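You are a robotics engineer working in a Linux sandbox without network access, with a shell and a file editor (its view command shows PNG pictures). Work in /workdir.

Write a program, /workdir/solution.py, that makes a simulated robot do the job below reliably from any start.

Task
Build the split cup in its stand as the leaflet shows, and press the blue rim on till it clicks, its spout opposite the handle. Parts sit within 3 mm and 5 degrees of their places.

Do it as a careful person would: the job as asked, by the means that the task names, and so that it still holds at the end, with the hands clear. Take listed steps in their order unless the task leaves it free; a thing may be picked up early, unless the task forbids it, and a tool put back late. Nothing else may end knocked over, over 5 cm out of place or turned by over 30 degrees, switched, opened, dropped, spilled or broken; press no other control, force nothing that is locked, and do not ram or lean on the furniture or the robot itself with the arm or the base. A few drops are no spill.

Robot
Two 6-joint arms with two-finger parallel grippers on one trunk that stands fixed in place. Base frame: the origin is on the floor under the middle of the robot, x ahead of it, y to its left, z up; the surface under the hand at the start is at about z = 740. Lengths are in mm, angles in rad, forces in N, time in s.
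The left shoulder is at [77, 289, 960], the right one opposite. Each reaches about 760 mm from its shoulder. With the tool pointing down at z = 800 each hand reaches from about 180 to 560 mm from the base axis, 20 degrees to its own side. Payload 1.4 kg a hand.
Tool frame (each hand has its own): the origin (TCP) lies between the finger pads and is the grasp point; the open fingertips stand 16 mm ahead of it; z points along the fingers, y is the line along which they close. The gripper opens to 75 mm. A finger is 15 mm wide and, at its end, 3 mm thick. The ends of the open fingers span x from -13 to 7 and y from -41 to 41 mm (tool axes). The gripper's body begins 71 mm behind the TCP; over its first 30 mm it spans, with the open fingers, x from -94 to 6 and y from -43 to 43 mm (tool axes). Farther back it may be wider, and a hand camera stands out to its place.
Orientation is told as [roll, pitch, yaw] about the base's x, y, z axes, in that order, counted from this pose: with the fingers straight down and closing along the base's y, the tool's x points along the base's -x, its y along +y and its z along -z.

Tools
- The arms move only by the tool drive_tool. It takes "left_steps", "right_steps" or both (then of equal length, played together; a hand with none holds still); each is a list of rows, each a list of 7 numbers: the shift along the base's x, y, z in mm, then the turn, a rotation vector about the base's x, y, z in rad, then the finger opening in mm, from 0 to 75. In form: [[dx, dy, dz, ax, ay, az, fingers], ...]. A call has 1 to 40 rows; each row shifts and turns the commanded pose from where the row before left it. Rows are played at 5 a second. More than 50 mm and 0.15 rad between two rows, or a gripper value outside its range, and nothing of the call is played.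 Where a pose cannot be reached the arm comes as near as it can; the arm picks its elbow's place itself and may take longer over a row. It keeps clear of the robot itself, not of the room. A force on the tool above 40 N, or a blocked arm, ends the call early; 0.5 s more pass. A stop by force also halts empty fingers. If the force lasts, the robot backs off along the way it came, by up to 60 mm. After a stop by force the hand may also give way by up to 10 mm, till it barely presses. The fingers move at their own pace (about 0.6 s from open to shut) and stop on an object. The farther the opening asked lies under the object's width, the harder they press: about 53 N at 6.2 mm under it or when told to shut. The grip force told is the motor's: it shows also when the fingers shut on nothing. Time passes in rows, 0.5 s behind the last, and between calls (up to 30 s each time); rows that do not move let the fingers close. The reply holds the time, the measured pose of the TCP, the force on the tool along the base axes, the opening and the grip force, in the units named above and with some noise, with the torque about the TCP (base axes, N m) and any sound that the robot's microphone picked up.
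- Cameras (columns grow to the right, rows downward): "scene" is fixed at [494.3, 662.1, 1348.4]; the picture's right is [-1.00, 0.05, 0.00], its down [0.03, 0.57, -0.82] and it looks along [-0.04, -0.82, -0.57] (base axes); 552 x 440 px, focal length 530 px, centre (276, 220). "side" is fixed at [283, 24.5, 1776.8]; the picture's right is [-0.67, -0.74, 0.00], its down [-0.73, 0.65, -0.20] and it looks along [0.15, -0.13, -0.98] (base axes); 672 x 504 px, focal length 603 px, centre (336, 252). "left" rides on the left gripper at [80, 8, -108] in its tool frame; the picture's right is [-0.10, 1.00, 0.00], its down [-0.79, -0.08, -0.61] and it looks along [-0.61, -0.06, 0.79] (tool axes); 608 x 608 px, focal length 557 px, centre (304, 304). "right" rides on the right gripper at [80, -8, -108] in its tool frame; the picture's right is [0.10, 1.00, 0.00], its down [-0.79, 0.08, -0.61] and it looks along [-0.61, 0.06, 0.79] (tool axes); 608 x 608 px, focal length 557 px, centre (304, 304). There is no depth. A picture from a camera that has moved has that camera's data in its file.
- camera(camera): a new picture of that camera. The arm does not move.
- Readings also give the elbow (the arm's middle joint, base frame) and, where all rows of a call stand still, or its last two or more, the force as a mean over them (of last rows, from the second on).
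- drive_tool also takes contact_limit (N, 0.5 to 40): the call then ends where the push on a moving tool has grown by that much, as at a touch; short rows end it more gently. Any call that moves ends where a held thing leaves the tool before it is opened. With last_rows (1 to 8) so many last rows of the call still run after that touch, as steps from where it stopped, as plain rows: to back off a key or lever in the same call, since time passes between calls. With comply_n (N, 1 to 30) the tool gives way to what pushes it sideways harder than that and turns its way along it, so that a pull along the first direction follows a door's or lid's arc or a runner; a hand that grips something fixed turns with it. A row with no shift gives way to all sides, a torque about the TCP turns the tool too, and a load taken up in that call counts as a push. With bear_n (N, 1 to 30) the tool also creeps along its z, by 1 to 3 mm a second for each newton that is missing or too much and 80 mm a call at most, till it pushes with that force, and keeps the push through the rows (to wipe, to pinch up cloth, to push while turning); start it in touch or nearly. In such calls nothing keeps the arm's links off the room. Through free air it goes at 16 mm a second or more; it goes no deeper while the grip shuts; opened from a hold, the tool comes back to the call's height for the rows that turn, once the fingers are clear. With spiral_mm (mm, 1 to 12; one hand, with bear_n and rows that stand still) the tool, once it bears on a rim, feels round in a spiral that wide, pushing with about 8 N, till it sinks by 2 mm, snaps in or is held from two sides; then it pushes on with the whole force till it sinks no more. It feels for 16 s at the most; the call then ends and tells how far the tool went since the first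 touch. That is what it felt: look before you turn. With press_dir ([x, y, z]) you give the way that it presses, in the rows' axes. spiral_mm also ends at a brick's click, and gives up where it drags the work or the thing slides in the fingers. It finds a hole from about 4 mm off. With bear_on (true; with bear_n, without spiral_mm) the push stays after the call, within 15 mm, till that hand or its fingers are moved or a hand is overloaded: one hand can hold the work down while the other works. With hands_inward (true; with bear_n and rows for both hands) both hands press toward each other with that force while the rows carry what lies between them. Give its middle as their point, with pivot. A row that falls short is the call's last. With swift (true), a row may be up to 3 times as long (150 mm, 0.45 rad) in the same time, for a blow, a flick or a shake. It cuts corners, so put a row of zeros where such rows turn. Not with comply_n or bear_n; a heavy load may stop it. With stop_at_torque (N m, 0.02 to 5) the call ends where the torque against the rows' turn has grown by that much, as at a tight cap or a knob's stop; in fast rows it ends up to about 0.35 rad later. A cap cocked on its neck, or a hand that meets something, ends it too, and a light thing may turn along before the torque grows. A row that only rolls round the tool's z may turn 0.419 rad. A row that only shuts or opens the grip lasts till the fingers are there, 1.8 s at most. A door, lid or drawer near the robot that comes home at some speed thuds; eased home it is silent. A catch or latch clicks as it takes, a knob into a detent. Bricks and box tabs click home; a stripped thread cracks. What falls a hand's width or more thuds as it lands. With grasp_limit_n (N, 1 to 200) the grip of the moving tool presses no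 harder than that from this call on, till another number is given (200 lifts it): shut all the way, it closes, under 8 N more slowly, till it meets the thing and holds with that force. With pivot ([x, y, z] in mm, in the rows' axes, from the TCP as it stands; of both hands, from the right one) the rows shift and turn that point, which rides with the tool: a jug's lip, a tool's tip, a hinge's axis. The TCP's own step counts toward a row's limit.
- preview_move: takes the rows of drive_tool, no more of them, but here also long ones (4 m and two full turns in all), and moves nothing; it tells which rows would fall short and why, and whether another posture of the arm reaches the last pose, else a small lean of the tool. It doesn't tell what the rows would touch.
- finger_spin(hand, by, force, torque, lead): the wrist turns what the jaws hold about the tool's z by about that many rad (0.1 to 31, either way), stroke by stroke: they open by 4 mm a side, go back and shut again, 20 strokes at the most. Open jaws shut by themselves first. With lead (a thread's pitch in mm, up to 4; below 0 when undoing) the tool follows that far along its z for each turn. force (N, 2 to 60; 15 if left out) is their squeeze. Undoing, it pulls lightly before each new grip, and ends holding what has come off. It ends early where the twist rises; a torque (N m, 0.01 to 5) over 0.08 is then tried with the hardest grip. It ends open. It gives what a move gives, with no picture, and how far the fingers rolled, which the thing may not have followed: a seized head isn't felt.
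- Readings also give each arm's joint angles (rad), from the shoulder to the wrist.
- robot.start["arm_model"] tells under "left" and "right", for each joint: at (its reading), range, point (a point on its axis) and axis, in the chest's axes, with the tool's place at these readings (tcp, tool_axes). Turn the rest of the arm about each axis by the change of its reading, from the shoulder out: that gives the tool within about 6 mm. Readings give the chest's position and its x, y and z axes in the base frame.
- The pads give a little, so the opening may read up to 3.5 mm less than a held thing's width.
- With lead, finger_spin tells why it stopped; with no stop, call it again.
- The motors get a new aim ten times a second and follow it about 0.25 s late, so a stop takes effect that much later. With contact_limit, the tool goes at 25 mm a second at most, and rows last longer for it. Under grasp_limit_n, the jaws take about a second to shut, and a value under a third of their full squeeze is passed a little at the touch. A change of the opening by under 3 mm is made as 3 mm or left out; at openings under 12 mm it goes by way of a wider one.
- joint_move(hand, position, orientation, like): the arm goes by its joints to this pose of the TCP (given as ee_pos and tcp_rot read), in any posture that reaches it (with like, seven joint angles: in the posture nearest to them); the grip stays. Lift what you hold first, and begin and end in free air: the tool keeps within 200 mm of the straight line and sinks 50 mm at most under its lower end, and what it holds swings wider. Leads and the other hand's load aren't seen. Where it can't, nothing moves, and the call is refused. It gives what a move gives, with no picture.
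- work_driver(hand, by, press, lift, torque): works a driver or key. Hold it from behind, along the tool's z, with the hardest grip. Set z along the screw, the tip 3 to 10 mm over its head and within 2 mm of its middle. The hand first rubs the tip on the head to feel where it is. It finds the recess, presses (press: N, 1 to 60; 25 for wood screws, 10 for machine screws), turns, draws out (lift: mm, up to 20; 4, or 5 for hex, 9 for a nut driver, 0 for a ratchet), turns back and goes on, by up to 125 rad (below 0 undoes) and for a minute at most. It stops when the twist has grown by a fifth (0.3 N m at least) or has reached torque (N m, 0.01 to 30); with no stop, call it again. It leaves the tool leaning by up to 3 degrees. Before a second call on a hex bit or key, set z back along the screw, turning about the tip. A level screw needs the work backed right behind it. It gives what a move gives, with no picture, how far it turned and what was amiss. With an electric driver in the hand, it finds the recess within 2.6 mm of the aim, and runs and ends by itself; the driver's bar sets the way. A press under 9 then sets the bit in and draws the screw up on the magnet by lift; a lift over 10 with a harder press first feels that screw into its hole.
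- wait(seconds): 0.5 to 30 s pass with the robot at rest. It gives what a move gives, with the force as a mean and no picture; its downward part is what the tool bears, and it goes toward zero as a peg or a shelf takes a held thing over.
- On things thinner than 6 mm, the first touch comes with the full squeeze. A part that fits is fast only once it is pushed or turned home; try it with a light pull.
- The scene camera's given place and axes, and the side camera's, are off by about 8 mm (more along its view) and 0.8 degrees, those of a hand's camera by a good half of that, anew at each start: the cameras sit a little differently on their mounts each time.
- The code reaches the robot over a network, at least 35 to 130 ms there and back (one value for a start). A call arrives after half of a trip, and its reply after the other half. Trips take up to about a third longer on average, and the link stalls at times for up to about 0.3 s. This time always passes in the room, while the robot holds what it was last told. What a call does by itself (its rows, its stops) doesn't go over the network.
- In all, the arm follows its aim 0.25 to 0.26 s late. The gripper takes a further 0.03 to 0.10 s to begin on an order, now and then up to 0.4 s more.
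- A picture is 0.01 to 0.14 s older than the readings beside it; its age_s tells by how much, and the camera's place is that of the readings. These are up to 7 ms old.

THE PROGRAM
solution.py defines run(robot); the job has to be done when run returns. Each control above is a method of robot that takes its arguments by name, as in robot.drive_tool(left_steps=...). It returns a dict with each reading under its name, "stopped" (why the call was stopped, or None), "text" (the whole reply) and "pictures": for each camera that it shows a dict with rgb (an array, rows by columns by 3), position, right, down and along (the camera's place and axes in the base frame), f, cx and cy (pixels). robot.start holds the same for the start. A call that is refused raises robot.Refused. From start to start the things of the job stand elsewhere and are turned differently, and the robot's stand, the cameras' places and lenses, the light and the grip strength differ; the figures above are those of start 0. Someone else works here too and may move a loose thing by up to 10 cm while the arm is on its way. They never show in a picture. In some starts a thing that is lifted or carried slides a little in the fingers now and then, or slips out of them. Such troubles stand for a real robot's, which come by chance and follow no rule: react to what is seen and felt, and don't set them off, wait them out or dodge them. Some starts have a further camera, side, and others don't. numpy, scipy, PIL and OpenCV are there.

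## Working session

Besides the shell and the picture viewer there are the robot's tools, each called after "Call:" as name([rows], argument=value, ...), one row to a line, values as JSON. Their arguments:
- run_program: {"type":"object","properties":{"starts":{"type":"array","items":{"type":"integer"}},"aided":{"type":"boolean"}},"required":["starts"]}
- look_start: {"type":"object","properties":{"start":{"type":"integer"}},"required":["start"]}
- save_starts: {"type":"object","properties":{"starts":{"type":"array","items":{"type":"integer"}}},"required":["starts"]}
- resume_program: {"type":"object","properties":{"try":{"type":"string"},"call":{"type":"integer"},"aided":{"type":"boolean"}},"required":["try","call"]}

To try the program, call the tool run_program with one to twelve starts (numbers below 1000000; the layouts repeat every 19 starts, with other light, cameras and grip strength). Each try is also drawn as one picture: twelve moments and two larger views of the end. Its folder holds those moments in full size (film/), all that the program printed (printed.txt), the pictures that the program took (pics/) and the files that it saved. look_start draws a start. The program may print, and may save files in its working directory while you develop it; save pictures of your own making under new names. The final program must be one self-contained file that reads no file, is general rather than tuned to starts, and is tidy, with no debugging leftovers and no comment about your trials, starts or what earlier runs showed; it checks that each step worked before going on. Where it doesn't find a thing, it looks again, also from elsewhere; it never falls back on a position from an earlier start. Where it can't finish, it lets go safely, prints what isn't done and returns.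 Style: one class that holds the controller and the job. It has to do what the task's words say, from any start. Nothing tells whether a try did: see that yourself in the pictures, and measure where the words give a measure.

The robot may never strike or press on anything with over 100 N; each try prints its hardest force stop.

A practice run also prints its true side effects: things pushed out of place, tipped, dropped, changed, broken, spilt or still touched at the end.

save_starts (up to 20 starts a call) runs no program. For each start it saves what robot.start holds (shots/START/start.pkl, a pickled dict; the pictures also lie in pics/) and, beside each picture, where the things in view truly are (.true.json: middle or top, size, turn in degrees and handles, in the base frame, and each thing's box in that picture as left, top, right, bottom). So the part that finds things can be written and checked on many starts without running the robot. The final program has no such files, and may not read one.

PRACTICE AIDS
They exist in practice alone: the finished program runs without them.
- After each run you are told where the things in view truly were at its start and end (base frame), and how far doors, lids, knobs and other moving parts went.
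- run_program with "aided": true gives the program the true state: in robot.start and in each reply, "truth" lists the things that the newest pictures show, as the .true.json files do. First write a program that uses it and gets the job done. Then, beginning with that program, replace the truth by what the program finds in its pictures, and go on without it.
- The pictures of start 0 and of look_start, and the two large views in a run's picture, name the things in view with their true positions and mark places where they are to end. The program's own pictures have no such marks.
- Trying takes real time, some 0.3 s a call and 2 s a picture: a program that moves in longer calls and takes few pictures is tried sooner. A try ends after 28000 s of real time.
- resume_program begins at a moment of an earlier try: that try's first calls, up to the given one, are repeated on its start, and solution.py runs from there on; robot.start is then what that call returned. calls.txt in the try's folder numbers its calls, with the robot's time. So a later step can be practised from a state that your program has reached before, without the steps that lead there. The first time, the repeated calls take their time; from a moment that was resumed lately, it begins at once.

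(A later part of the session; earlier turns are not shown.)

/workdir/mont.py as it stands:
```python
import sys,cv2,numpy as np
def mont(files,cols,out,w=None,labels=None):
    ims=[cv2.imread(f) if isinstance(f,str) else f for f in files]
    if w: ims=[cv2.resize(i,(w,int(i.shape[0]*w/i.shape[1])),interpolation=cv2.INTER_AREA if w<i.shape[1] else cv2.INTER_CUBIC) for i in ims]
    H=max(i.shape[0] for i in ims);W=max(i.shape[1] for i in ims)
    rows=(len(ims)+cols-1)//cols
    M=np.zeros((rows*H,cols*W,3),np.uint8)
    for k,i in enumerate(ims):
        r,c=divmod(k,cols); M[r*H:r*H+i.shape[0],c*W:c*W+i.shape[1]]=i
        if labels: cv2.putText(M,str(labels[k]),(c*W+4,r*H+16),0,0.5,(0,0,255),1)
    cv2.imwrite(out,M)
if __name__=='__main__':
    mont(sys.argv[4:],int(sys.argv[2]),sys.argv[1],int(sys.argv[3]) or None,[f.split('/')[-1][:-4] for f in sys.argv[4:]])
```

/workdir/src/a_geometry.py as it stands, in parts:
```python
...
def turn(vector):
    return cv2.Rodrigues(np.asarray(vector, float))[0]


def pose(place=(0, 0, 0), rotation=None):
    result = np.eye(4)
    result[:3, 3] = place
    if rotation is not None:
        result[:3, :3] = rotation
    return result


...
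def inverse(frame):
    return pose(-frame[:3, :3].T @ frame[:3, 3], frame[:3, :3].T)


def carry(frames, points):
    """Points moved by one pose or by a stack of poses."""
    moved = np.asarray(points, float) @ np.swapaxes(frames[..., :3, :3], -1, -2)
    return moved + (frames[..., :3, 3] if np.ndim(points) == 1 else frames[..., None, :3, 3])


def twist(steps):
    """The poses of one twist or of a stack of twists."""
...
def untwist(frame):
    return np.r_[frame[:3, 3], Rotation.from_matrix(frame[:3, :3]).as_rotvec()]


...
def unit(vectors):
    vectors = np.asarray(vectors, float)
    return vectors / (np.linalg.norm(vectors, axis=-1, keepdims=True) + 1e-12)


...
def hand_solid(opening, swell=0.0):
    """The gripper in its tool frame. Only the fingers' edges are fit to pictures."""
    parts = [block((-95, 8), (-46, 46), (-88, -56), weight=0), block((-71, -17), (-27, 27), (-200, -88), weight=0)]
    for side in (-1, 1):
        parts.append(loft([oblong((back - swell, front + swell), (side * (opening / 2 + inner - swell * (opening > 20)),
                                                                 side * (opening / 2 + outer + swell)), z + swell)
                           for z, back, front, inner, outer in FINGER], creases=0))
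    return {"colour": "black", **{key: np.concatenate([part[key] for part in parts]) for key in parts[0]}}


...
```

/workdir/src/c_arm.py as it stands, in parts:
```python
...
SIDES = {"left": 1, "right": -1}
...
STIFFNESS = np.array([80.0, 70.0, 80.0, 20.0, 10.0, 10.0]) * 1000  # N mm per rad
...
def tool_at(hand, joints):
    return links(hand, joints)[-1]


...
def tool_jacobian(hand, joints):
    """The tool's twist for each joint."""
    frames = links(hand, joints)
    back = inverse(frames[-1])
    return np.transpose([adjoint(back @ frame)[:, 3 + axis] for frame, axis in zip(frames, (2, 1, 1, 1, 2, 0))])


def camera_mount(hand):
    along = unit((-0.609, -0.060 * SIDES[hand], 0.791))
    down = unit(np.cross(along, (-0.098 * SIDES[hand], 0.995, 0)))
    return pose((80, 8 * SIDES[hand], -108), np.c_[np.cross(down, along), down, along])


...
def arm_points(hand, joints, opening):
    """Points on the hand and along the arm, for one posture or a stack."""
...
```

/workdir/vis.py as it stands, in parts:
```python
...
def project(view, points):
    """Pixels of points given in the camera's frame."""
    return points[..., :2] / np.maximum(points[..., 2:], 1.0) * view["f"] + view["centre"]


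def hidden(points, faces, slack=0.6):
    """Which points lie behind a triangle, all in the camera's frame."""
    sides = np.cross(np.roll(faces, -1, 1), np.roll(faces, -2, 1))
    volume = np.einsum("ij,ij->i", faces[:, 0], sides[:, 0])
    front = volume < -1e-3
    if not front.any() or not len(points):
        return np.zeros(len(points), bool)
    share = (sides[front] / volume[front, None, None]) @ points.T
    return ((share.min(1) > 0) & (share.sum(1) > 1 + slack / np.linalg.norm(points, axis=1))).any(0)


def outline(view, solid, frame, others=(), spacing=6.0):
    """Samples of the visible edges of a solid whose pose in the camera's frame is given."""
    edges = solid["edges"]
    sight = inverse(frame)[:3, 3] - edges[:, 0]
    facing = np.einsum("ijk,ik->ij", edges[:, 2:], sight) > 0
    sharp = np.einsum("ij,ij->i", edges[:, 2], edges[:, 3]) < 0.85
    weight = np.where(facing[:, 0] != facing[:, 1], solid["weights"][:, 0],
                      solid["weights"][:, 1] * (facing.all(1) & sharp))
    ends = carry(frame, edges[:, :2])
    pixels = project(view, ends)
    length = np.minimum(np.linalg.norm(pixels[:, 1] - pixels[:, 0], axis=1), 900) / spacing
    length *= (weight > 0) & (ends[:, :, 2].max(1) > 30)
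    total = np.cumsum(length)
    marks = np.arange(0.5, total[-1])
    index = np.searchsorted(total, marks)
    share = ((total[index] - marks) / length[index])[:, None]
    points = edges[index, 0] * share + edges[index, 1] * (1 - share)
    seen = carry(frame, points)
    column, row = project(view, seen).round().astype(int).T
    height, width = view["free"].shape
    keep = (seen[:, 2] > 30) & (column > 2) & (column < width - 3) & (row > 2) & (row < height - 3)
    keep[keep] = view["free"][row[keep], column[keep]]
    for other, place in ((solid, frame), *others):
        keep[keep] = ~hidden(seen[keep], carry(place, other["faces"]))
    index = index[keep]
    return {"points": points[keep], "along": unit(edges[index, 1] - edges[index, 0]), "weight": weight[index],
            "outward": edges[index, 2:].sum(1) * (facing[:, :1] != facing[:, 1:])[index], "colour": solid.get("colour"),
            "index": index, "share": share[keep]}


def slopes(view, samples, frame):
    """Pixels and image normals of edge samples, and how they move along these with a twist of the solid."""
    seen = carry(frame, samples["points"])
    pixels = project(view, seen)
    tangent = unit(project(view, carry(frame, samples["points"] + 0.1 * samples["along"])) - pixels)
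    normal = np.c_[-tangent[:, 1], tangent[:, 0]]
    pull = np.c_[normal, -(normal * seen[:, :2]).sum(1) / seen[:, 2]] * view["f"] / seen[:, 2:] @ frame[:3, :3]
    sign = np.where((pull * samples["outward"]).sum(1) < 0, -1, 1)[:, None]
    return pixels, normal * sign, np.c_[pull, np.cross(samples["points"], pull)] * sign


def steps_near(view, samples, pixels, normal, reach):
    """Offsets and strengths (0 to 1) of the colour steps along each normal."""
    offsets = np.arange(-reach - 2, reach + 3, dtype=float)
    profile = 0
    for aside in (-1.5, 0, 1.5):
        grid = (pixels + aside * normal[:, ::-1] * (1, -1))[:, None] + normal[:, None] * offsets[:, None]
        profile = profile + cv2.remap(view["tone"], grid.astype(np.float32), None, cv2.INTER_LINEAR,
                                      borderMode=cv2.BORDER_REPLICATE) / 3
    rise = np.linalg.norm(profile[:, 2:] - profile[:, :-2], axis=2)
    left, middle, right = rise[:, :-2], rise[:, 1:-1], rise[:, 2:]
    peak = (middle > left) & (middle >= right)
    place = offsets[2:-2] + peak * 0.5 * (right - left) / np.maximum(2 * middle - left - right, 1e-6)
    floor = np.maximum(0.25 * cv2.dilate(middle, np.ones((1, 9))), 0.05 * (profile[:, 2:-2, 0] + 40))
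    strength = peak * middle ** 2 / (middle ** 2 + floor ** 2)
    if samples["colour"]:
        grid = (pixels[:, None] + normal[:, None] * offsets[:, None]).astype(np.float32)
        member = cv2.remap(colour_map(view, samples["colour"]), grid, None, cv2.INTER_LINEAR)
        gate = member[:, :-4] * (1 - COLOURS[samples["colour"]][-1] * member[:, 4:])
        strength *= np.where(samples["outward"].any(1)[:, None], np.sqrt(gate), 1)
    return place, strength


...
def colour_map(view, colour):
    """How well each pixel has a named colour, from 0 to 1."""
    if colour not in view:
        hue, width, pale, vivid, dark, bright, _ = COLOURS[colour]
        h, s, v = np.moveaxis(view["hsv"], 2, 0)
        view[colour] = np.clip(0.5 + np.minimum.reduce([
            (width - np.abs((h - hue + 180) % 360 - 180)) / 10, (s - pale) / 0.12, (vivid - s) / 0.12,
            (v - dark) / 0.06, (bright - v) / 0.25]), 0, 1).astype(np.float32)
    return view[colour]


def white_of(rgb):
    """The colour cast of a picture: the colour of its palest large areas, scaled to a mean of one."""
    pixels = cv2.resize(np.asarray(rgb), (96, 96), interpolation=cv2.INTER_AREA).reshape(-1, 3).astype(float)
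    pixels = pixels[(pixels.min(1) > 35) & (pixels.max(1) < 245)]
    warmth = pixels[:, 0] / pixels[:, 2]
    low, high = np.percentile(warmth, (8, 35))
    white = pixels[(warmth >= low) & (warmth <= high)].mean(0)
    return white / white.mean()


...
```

View /workdir/v/a.png

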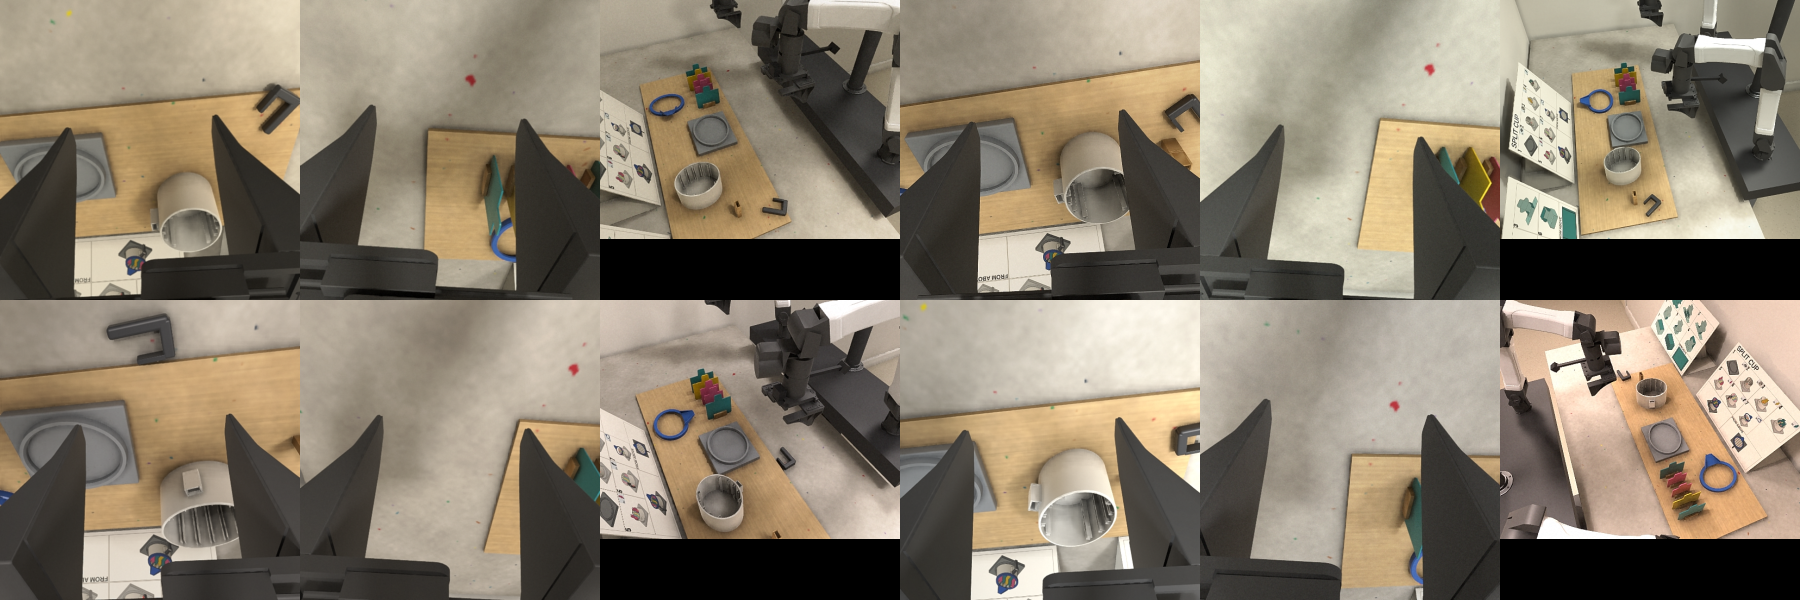

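```bash
cd /workdir && cat src/a_geometry.py src/c_arm.py > /tmp/g.py && python -c "
import sys; sys.path.insert(0,'/tmp')
from g import *
import pickle
np.set_printoptions(precision=1,suppress=True,linewidth=200)
D=pickle.load(open('runs/006_start0/D.pkl','rb'))
for t,c,q,F,T in D[::2]:
    tool=tool_at('right',q); J=tool_jacobian('right',q); R=tool[:3,:3]
    tau=J.T@np.r_[R.T@F,R.T@np.array(T)*1000]
    print(t,(c-q)*1000,(c-q+tau/STIFFNESS)*1000)
L=pickle.load(open('runs/005_start0/log.pkl','rb'))
for c,p,r,tr in L:
    if c in SIDES:
        a=r[c+'_joint angles']; s=SIDES[c]; q=np.array([-s*a[0],a[1],a[3],a[4],s*(a[5]-np.pi/2),-s*a[6]])
        T=pose(r[c+'_ee_pos'],Rotation.from_euler('xyz',r[c+'_tcp_rot']).as_matrix()@np.diag([-1,1,-1]))
        E=pose(p['position'],Rotation.from_matrix(np.c_[p['right'],p['down'],p['along']]).as_matrix())
        k=np.r_[1,1,1,1000,1000,1000]
        print(c,untwist(inverse(tool_at(c,q))@T)*k,untwist(inverse(tool_at(c,q)@camera_mount(c))@E)*k)
print(r['text']); print(tr[0]); print([k for k in p if k!='rgb'])
"; cat runs/006_start0/calls.txt | head -8
```

```text
6.2 [  2.8   3.6  -6.5 -20.5   1.1   5.7] [ -1.2   7.3   7.   19.2 -15.1 -10. ]
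8.0 [  7.6  -8.7  13.5 -12.    1.2   8.4] [  6.5 -15.1   0.3 -41.2  -8.3   2. ]
9.6 [ 2.2  5.4  3.3 19.6 -4.9  7.2] [ -2.8  -1.5  -9.6 -12.8 -22.6   1. ]
11.4 [ 2.4 19.6  4.5 -7.5 -9.1 -5.6] [ -2.1   9.4   1.7   0.8 -22.5  -8.4]
13.0 [-2.5 17.8 -3.  -9.7 11.  -9.2] [ 2.5 15.8  9.5 32.8 26.9 -4.9]
14.6 [  1.4  -5.4 -11.    1.4  -9.8  11.1] [ 4.9 11.5  7.8 35.   7.2  4.6]
16.2 [ 2.9 18.7  5.8 -0.4  0.9 13.2] [ 4.8  1.3 -1.1  2.6 -1.2  5.3]
17.8 [  0.2  11.    2.9  17.9 -12.2   2.1] [ 0.5  0.1 -8.5 -5.2 -7.5  3.6]
19.4 [ -1.4  16.7  12.9   3.5 -11.4 -11.6] [ 2.6  4.3  4.8 -5.9  9.8 -5.1]
21.0 [ -4.3   8.1   1.6 -13.7  -0.4 -12.6] [ -6.2   0.4  -1.2  -8.5  -7.  -11.3]
22.6 [  0.1  -3.6  10.6  13.5 -15.9   1.6] [  7.1 -14.9  -7.4 -28.4  18.4  16.8]
24.2 [ 4.6  2.9 -7.8  6.9  7.1  6.7] [ 8.1  9.6  5.3 35.1 12.7  0.4]
26.0 [-0.1 15.8 -9.4  5.8 -6.8 12.2] [ -2.2  24.8  17.5  72.5 -14.   -5.8]
28.5 [  0.3  21.3  15.  -22.8  -4.7  -5. ] [  1.2   2.4   0.5 -39.5  -0.   -0.2]
30.9 [ -1.2  37.5  20.7 -52.7  -3.5  -5.4] [ -1.8  -0.9  13.3 -23.1  -2.6  -4.2]
33.3 [  -1.6   81.9   25.5 -103.3   -2.7   -3. ] [ -2.    4.5  19.7 -19.1  -7.4 -11.9]
35.8 [  1.1 -23.8  -3.8  19.4  -3.9   2.1] [ -0.5 -13.2   3.   22.6  -8.3   2.3]
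left [ 0.5 -0.2  0.3  0.6  1.8  1.8] [-0.7 -0.4  2.3 -1.8 -0.   1.9]
left [ 0.1 -0.  -0.3 -0.4  0.9  1. ] [ 0.6  0.5  1.3  3.4 -0.7  1.9]
left [-0.2  0.3 -0.7  0.3  0.8 -0.2] [-1.7  0.3  0.8 -1.8  3.7 -3.6]
left [-0.3  0.2 -0.   0.8 -2.2  2. ] [ 0.4 -0.   1.7 -2.  -1.6  3.1]
left [ 0.2 -0.1  0.1 -0.  -0.8  0.7] [-1.6 -1.1  0.7 -3.3  2.5 -4.1]
left [-0.2 -0.3  0.2  0.7 -0.4  1.3] [ 0.1 -0.1  2.  -0.9 -1.1  3.9]
left [ 0.2 -0.3  0.5  0.9  1.2 -0.6] [ 0.4 -0.5  1.5  3.3 -0.   2.2]
left [-0.4 -0.2 -0.2 -0.  -0.9  1.4] [ 0.6 -0.4  1.4 -3.6 -2.8  3.4]
left [ 0.3  0.2  0.3 -0.1  0.6  1. ] [ 0.6 -0.8  1.6 -0.2  0.4  1. ]
left [ 0.1  0.1  0.2 -0.1  0.6 -1. ] [ 0.4 -0.7  1.7 -0.6  1.4  0. ]
left [-0.   0.1  0.1 -0.1  0.6 -1. ] [ 0.2 -0.5  1.7 -1.1  1.3  0.6]
left [ 0.4  0.3  0.2 -0.4  1.4 -1.9] [ 0.3 -0.8  1.5 -0.2  2.4 -0.1]
left [ 0.1  0.  -0.3 -0.4  1.4 -1.9] [ 0.2 -0.8  1.6 -0.6  2.4  0.5]
left [ 0.  -0.1 -0.4 -0.9 -0.4 -0.7] [ 0.2 -0.6  1.6 -1.1  2.2  1.1]
right [-0.4  0.4  0.  -1.5  0.2 -1.9] [-1.1  0.9  1.3 -1.   0.5 -2. ]
left [ 0.1  0.1 -0.5 -0.4 -0.7 -0.8] [ 0.2 -0.6  1.5 -1.3  2.3  0.7]
right [-0.3 -0.   0.   1.5  0.2  0.1] [  3.7  -0.4   0.1   0.5 -10.7  16.2]
left [ 0.   0.1 -0.5 -0.4 -0.7 -0.8] [ 0.2 -0.6  1.4 -1.8  1.9  1. ]
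right [-0.1 -0.3  0.   0.2  0.1  1.1] [ 1.4 -1.   0.  -0.4  2.1  1.3]
right [-0.1 -0.2  0.4 -0.   0.  -0.9] [ 1.3  0.5  1.6 -2.4  2.7 -1.7]
right [ 0.3  0.1  0.1  0.8  0.4 -0.2] [-0.9  1.   0.5  1.5  0.2 -2.2]
right [ 0.5 -0.4  0.2 -0.4  0.1 -0.6] [ 1.2 -1.8 -1.   2.7 -1.1  3.5]
right [-0.4 -0.2 -0.1 -0.5  0.2 -1.7] [-1.   0.8  2.5 -5.   3.9 -6.9]
right [ 0.1  0.1  0.1 -1.2  1.3 -0.3] [ 1.7 -0.2  2.  -2.   0.6  2.5]
right [-0.2  0.3 -0.1 -1.  -1.  -2.7] [ 1.9  0.4  1.2 -1.9 -1.8 -0.2]
time: 78.8
left_ee_pos: [296.1, 133.7, 973.7]
left_tcp_rot: [-0.031, -0.01, 0.124]
left_contact_force: [-2.1, 1.2, -0.5]
left_ft_torque: [-0.08, -0.03, -0.08]
left_gripper_width: 75.0
left_grip_force: 0.0
left_joint angles: [0.511, 0.168, 0.0, 1.667, 1.279, 1.552, 0.637]
left_elbow: [116.0, 269.1, 1220.2]
right_ee_pos: [399.2, -327.3, 917.8]
right_tcp_rot: [0.035, -0.217, -0.085]
right_contact_force: [6.1, -0.8, 1.7]
right_ft_torque: [0.07, 0.09, 0.06]
right_gripper_width: 74.8
right_grip_force: 0.0
right_joint angles: [-0.098, 0.25, 0.0, 1.777, 0.899, 1.534, -0.01]
right_elbow: [145.0, -307.9, 1216.1]
right joints allow a turn about the tool's z of: [2.094, -2.094]
chest position: [0.1, 0.1, 959.9]
chest axes: [[1.0, 0.0, 0.0], [0.0, 1.0, 0.0], [0.0, 0.0, 1.0]]
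{'name': 'split cup', 'centre': [525.0, 148.0, 791.0], 'size': [135.0, 125.0, 85.0], 'yaw': 0.0, 'tilt': 0, 'foot_top_z': [749.0, 834.0]}
['position', 'right', 'down', 'along', 'f', 'cx', 'cy', 'age_s']
1 3.0 s drive_tool
2 5.4 s drive_tool
3 6.2 s drive_tool
4 7.0 s drive_tool
5 8.0 s drive_tool
6 8.8 s drive_tool
7 9.6 s drive_tool
8 10.4 s drive_tool
```

```bash
cd /workdir && cat > src/b_vision.py <<'EOF'


# ---------------------------------------------------------------- fitting shapes to pictures

COLOURS = {  # hue and its half width, range of saturation, range of brightness, how much an edge must leave the colour
    "yellow": (49, 16, 0.66, 2, 0.1, 9, 0.6),
    "teal": (170, 42, 0.20, 2, 0.05, 9, 0.6),
    "pink": (346, 26, 0.28, 2, 0.08, 9, 0.6),
    "blue": (222, 24, 0.22, 2, 0.04, 9, 0.6),
    "wood": (35, 14, 0.22, 0.80, 0.1, 9, 0.3),
    "black": (0, 999, -1, 0.36, -1, 0.66, 0.6),
    "grey": (0, 999, -1, 0.33, 0.2, 9, 0.0),
}


def white_of(rgb):
    """The colour cast of a picture: the colour of its palest large areas, scaled to a mean of one."""
    pixels = cv2.resize(np.asarray(rgb), (96, 96), interpolation=cv2.INTER_AREA).reshape(-1, 3).astype(float)
    pixels = pixels[(pixels.min(1) > 35) & (pixels.max(1) < 245)]
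    warmth = pixels[:, 0] / pixels[:, 2]
    low, high = np.percentile(warmth, (8, 35))
    white = pixels[(warmth >= low) & (warmth <= high)].mean(0)
    return white / white.mean()


def make_view(camera, picture, white):
    """A picture made ready for fitting. Its 'free' pixels are those that the robot does not cover."""
    tone = cv2.GaussianBlur((picture["rgb"] / white).astype(np.float32), (0, 0), 0.7)
    light = tone.mean(2)
    return {"camera": camera, "f": float(picture["f"]),
            "centre": np.array([picture["cx"], picture["cy"]], np.float32) - 0.5,
            "tone": np.dstack([light, tone[..., 0] - tone[..., 1], 1.5 * (tone[..., 2] - light)]),
            "hsv": cv2.cvtColor(tone / np.float32(np.percentile(tone[::4, ::4].max(2), 80) + 1), cv2.COLOR_RGB2HSV),
            "free": np.ones(light.shape, np.uint8)}


def colour_map(view, colour):
    """How well each pixel has a named colour, from 0 to 1."""
    if colour not in view:
        hue, width, pale, vivid, dark, bright, _ = COLOURS[colour]
        h, s, v = np.moveaxis(view["hsv"], 2, 0)
        view[colour] = np.clip(0.5 + np.minimum.reduce([
            (width - np.abs((h - hue + 180) % 360 - 180)) / 10, (s - pale) / 0.12, (vivid - s) / 0.12,
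            (v - dark) / 0.06, (bright - v) / 0.25]), 0, 1).astype(np.float32)
    return view[colour]


def project(view, points):
    """Pixels of points given in the camera's frame."""
    return points[..., :2] / np.maximum(points[..., 2:], 5.0) * view["f"] + view["centre"]


def pixel_values(image, pixels, margin=0):
    """The values of an image at some pixels; zero outside it."""
    column, row = np.moveaxis(np.rint(pixels).astype(int), -1, 0)
    height, width = image.shape
    inside = (column >= margin) & (column < width - margin) & (row >= margin) & (row < height - margin)
    return image[row * inside, column * inside] * inside


def cover(view, points):
    """Mark the pixels of a convex body, given in the camera's frame, as covered."""
    if points[:, 2].max() > 20:
        cv2.fillConvexPoly(view["free"], cv2.convexHull(np.rint(project(view, points)).astype(np.int32)), 0)


def hidden(points, faces):
    """Which points lie behind a triangle, all in the camera's frame."""
    sides = np.cross(np.roll(faces, -1, 1), np.roll(faces, -2, 1))
    volume = np.einsum("ij,ij->i", faces[:, 0], sides[:, 0])
    front = volume < -1e-3
    share = (sides[front] / volume[front, None, None]) @ points.T
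    return ((share.min(1) > 0) & (share.sum(1) > 1 + 0.6 / np.linalg.norm(points, axis=1))).any(0)


def outline(view, solid, frame, others=(), spacing=6.0, masked=True):
    """Samples of the visible edges of a solid whose pose in the camera's frame is given."""
    edges = solid["edges"]
    facing = np.einsum("ijk,ik->ij", edges[:, 2:], inverse(frame)[:3, 3] - edges[:, 0]) > 0
    border = facing[:, 0] != facing[:, 1]
    sharp = np.einsum("ij,ij->i", edges[:, 2], edges[:, 3]) < 0.85
    weight = np.where(border, solid["weights"][:, 0], solid["weights"][:, 1] * (facing.all(1) & sharp))
    ends = carry(frame, edges[:, :2])
    pixels = project(view, ends)
    length = np.minimum(np.linalg.norm(pixels[:, 1] - pixels[:, 0], axis=1), 900) / spacing
    length *= (weight > 0) & (ends[:, :, 2].max(1) > 30)
    total = np.cumsum(length)
    marks = np.arange(0.5, total[-1])
    index = np.searchsorted(total, marks)
    share = ((total[index] - marks) / length[index])[:, None]
    points = edges[index, 0] * share + edges[index, 1] * (1 - share)
    seen = carry(frame, points)
    keep = seen[:, 2] > 30
    if masked:
        keep &= pixel_values(view["free"], project(view, seen), 3) > 0
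    for other, place in ((solid, frame), *others):
        keep[keep] = ~hidden(seen[keep], carry(place, other["faces"]))
    index = index[keep]
    return {"points": points[keep], "along": unit(edges[index, 1] - edges[index, 0]), "weight": weight[index],
            "outward": edges[index, 2:].sum(1) * border[index, None], "colour": solid["colour"]}


def slopes(view, samples, frame):
    """Pixels and image normals of edge samples, and how they move along these with a twist of the solid."""
    seen = carry(frame, samples["points"])
    pixels = project(view, seen)
    tangent = unit(project(view, carry(frame, samples["points"] + 0.1 * samples["along"])) - pixels)
    normal = np.c_[-tangent[:, 1], tangent[:, 0]]
    pull = np.c_[normal, -(normal * seen[:, :2]).sum(1) / seen[:, 2]] * view["f"] / seen[:, 2:] @ frame[:3, :3]
    sign = np.where((pull * samples["outward"]).sum(1) < 0, -1, 1)[:, None]
    return pixels, normal * sign, np.c_[pull, np.cross(samples["points"], pull)] * sign


def steps_near(view, samples, pixels, normal, reach):
    """Offsets and strengths (0 to 1) of the colour steps along each normal."""
    offsets = np.arange(-reach - 2, reach + 3, dtype=float)
    grid = pixels[:, None] + normal[:, None] * offsets[:, None]
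    profile = np.mean([cv2.remap(view["tone"], (grid + aside * normal[:, None, ::-1] * (1, -1)).astype(np.float32),
                                 None, cv2.INTER_LINEAR, borderMode=cv2.BORDER_REPLICATE)
                       for aside in (-1.5, 0, 1.5)], 0)
    rise = np.linalg.norm(profile[:, 2:] - profile[:, :-2], axis=2)
    left, middle, right = rise[:, :-2], rise[:, 1:-1], rise[:, 2:]
    peak = (middle > left) & (middle >= right)
    place = offsets[2:-2] + peak * 0.5 * (right - left) / np.maximum(2 * middle - left - right, 1e-6)
    floor = np.maximum(0.25 * cv2.dilate(middle, np.ones((1, 9))), 0.05 * (profile[:, 2:-2, 0] + 40))
    member = cv2.remap(colour_map(view, samples["colour"]), grid.astype(np.float32), None, cv2.INTER_LINEAR)
    gate = np.sqrt(np.abs(member[:, :-4] * (1 - COLOURS[samples["colour"]][-1] * member[:, 4:])))
    gate[~samples["outward"].any(1)] = 1
    return place, gate * peak * middle ** 2 / (middle ** 2 + floor ** 2)


def fit(view, solid, frame, mean, spread, others, spacing, reaches=(9, 5, 3)):
    """Pull a solid's pose in the camera's frame onto the picture's edges, given a mean and covariance for it."""
    prior = np.linalg.inv(spread)
    for reach in reaches:
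        samples = outline(view, solid, frame, others, spacing)
        if len(samples["weight"]) < 10:
            return {"frame": mean, "quality": 0.0, "evidence": -np.inf}
        pixels, normal, jacobian = slopes(view, samples, frame)
        place, strength = steps_near(view, samples, pixels, normal, reach)
        offset, step = untwist(inverse(mean) @ frame), np.zeros(6)
        for width in np.geomspace(reach / 2.5, max(reach / 6, 0.8), 8):
            odds = strength ** 2 * np.exp(-0.5 * ((place - (jacobian @ step)[:, None]) / width) ** 2)
            total = odds.sum(1) + 1e-9
            sure = total / (total + 0.15)
            weighted = jacobian.T * sure * samples["weight"] * spacing / (24 * width ** 2)
            step = np.linalg.solve(weighted @ jacobian + prior,
                                   weighted @ ((odds * place).sum(1) / total) - prior @ offset)
        frame = frame @ twist(step)
    surprise = (offset + step) @ prior @ (offset + step)
    return {"frame": frame, "quality": np.average(sure, weights=samples["weight"]), "surprise": surprise,
            "evidence": samples["weight"] @ (sure - 0.33) - 0.1 * surprise, "information": weighted @ jacobian}


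def edge_maps(view, colour, blur):
    """The strength of edges beside a colour for eight directions, spread over so many pixels."""
    if (colour, blur) not in view:
        tone = cv2.GaussianBlur(view["tone"], (0, 0), 0.6)
        dx, dy = cv2.Sobel(tone, -1, 1, 0) / 4, cv2.Sobel(tone, -1, 0, 1) / 4
        xx, yy, xy = (dx * dx).sum(2), (dy * dy).sum(2), (dx * dy).sum(2)
        power = np.hypot(xx - yy, 2 * xy) / (tone[..., 0] + 40) ** 2
        strength = power / (power + 0.07 ** 2) * view["free"] * cv2.dilate(colour_map(view, colour), np.ones((3, 3)))
        angle = np.arctan2(2 * xy, xx - yy)
        disc = cv2.getStructuringElement(cv2.MORPH_ELLIPSE, (2 * blur + 1,) * 2)
        maps = np.array([cv2.GaussianBlur(cv2.dilate(strength * np.exp(5 * (np.cos(angle - k * np.pi / 4) - 1)), disc),
                                          (0, 0), 0.6 * blur) for k in range(8)], np.float32)
        maps -= 0.4 * np.roll(maps, 4, 0)
        maps[:, view["free"] == 0] = 0.15
        view[colour, blur] = np.pad(maps, ((0, 0), (1, 1), (1, 1)), constant_values=0.15)
    return view[colour, blur]


def scores(view, samples, frames, blur, count=90):
    """How well edge samples lie on the picture's edges for each of many like poses in the camera's frame."""
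    maps = edge_maps(view, samples["colour"], blur)
    total = np.cumsum(samples["weight"])
    chosen = np.searchsorted(total, (np.arange(count) + 0.5) / count * total[-1])
    normal = slopes(view, samples, frames[len(frames) // 2])[1][chosen]
    layer = np.rint(np.arctan2(normal[:, 1], normal[:, 0]) * 8 / np.pi).astype(int) % 8
    pixels = project(view, carry(frames, samples["points"][chosen]).astype(np.float32)) + 1.5
    column = np.clip(pixels[..., 0], 0, maps.shape[2] - 1).astype(np.int32)
    row = np.clip(pixels[..., 1], 0, maps.shape[1] - 1).astype(np.int32)
    return maps[layer, row, column].mean(1)


def fit_near(view, solid, mean, spread, others=()):
    """The best fit of a solid within the doubt about its pose, or None where too little of it is in view."""
    spacing = np.clip(3 * view["f"] / max(np.linalg.norm(carry(mean, solid["middle"])), 50), 2, 6)
    samples = outline(view, solid, mean, others, spacing)
    if samples["weight"].sum() < 20:
        return None
    jacobian = slopes(view, samples, mean)[2]
    stray = np.sqrt(np.percentile(np.einsum("ij,jk,ik->i", jacobian, spread, jacobian), 90))
    starts = [mean]
    if stray > 2.5:
        random, root = np.random.default_rng(0), np.linalg.cholesky(spread)
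        best = np.zeros((1, 6))
        for scale, blur, count in ((1.3, 7 if stray > 12 else 3, 6000), (0.4, 3, 3000), (0.15, 3, 2000)):
            draws = best[random.integers(len(best), size=count)] + scale * random.standard_normal((count, 6))
            score = scores(view, samples, mean @ twist(draws @ root.T), blur) - 0.001 * (draws ** 2).sum(1)
            best = draws[np.argsort(-score)[:20]]
        starts.append(mean @ twist(root @ best[0]))
    return max((fit(view, solid, start, mean, spread, others, spacing) for start in starts),
               key=lambda result: result["evidence"])


def sweep(view, solid, ground, rests, places, keep=6):
    """The likeliest poses on a ground frame, seen from the camera, of a solid that lies in one of some ways."""
    found = []
    for rest in rests:
        middles = carry(ground, places + carry(rest, solid["middle"]) * Z)
        size = int(np.ptp(solid["corners"], axis=0).max() * view["f"] / max(np.median(middles[:, 2]), 200)) | 1
        share = cv2.blur(colour_map(view, solid["colour"]) * view["free"], (size, size))
        likely = places[(pixel_values(share, project(view, middles)) > 0.05) & (middles[:, 2] > 80)]
        tiles = np.unique(likely[:, :2] // 170, axis=0, return_inverse=True)[1].ravel()
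        for tile, yaw in itertools.product(np.unique(tiles), np.radians(np.arange(0, 360, 10))):
            frames = np.tile(pose(rotation=turn(yaw * Z)) @ rest, ((tiles == tile).sum(), 1, 1))
            frames[:, :3, 3] += likely[tiles == tile]
            typical = ground @ frames.mean(0)
            scale = view["f"] / np.linalg.norm(typical[:3, 3])
            samples = outline(view, solid, typical, spacing=7 * scale, masked=False)
            score = scores(view, samples, ground @ frames, int(np.clip(round(3.5 * scale), 1, 7)), 60)
            found.append((score.max(), frames[score.argmax()]))
    best = []
    for _, frame in sorted(found, key=lambda pair: -pair[0]):
        if all(np.abs(carry(frame, solid["corners"]) - carry(other, solid["corners"])).max() > 25 for other in best):
            best.append(frame)
        if len(best) == keep:
            break
    return best
EOF
python - <<'EOF'
import re
s=open('/workdir/src/a_geometry.py').read()
s=s.replace('''    return {"colour": "black", **{key: np.concatenate([part[key] for part in parts]) for key in parts[0]}}''','''    return {"colour": "black", "middle": np.zeros(3),
            **{key: np.concatenate([part[key] for part in parts]) for key in parts[0]}}''')
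open('/workdir/src/a_geometry.py','w').write(s)
EOF
```

```text
(no output)
```

```bash
cd /workdir && cat src/a_geometry.py src/b_vision.py src/c_arm.py > /tmp/g.py && python -c "
import sys; sys.path.insert(0,'/tmp')
from g import *
import pickle
from mont import mont
ims=[]
for n,c in((4,'scene'),(11,'scene'),(0,'side'),(6,'scene')):
    d=pickle.load(open(f'shots/{n}/start.pkl','rb')); p=d['pictures'][c]
    v=make_view(c,p,white_of(p['rgb'])); E=pose(p['position'],np.c_[p['right'],p['down'],p['along']])
    im=cv2.resize(p['rgb'][...,::-1].copy(),None,fx=2,fy=2,interpolation=cv2.INTER_CUBIC)
    for h,s in SIDES.items():
        a=d[h+'_joint angles']; q=np.array([-s*a[0],a[1],a[3],a[4],s*(a[5]-np.pi/2),-s*a[6]])
        P=project(v,carry(inverse(E),arm_points(h,q,75)))*2
        for x in P: cv2.circle(im,(int(x[0]),int(x[1])),2,(0,0,255),-1)
        if h=='left': m=P.mean(0).astype(int)
    x0=np.clip(m[0]-300,0,im.shape[1]-600); y0=np.clip(m[1]-250,0,im.shape[0]-500)
    ims.append(im[y0:y0+500,x0:x0+600])
mont(ims,2,'v/a.png')
"
```

```text
(no output)
```

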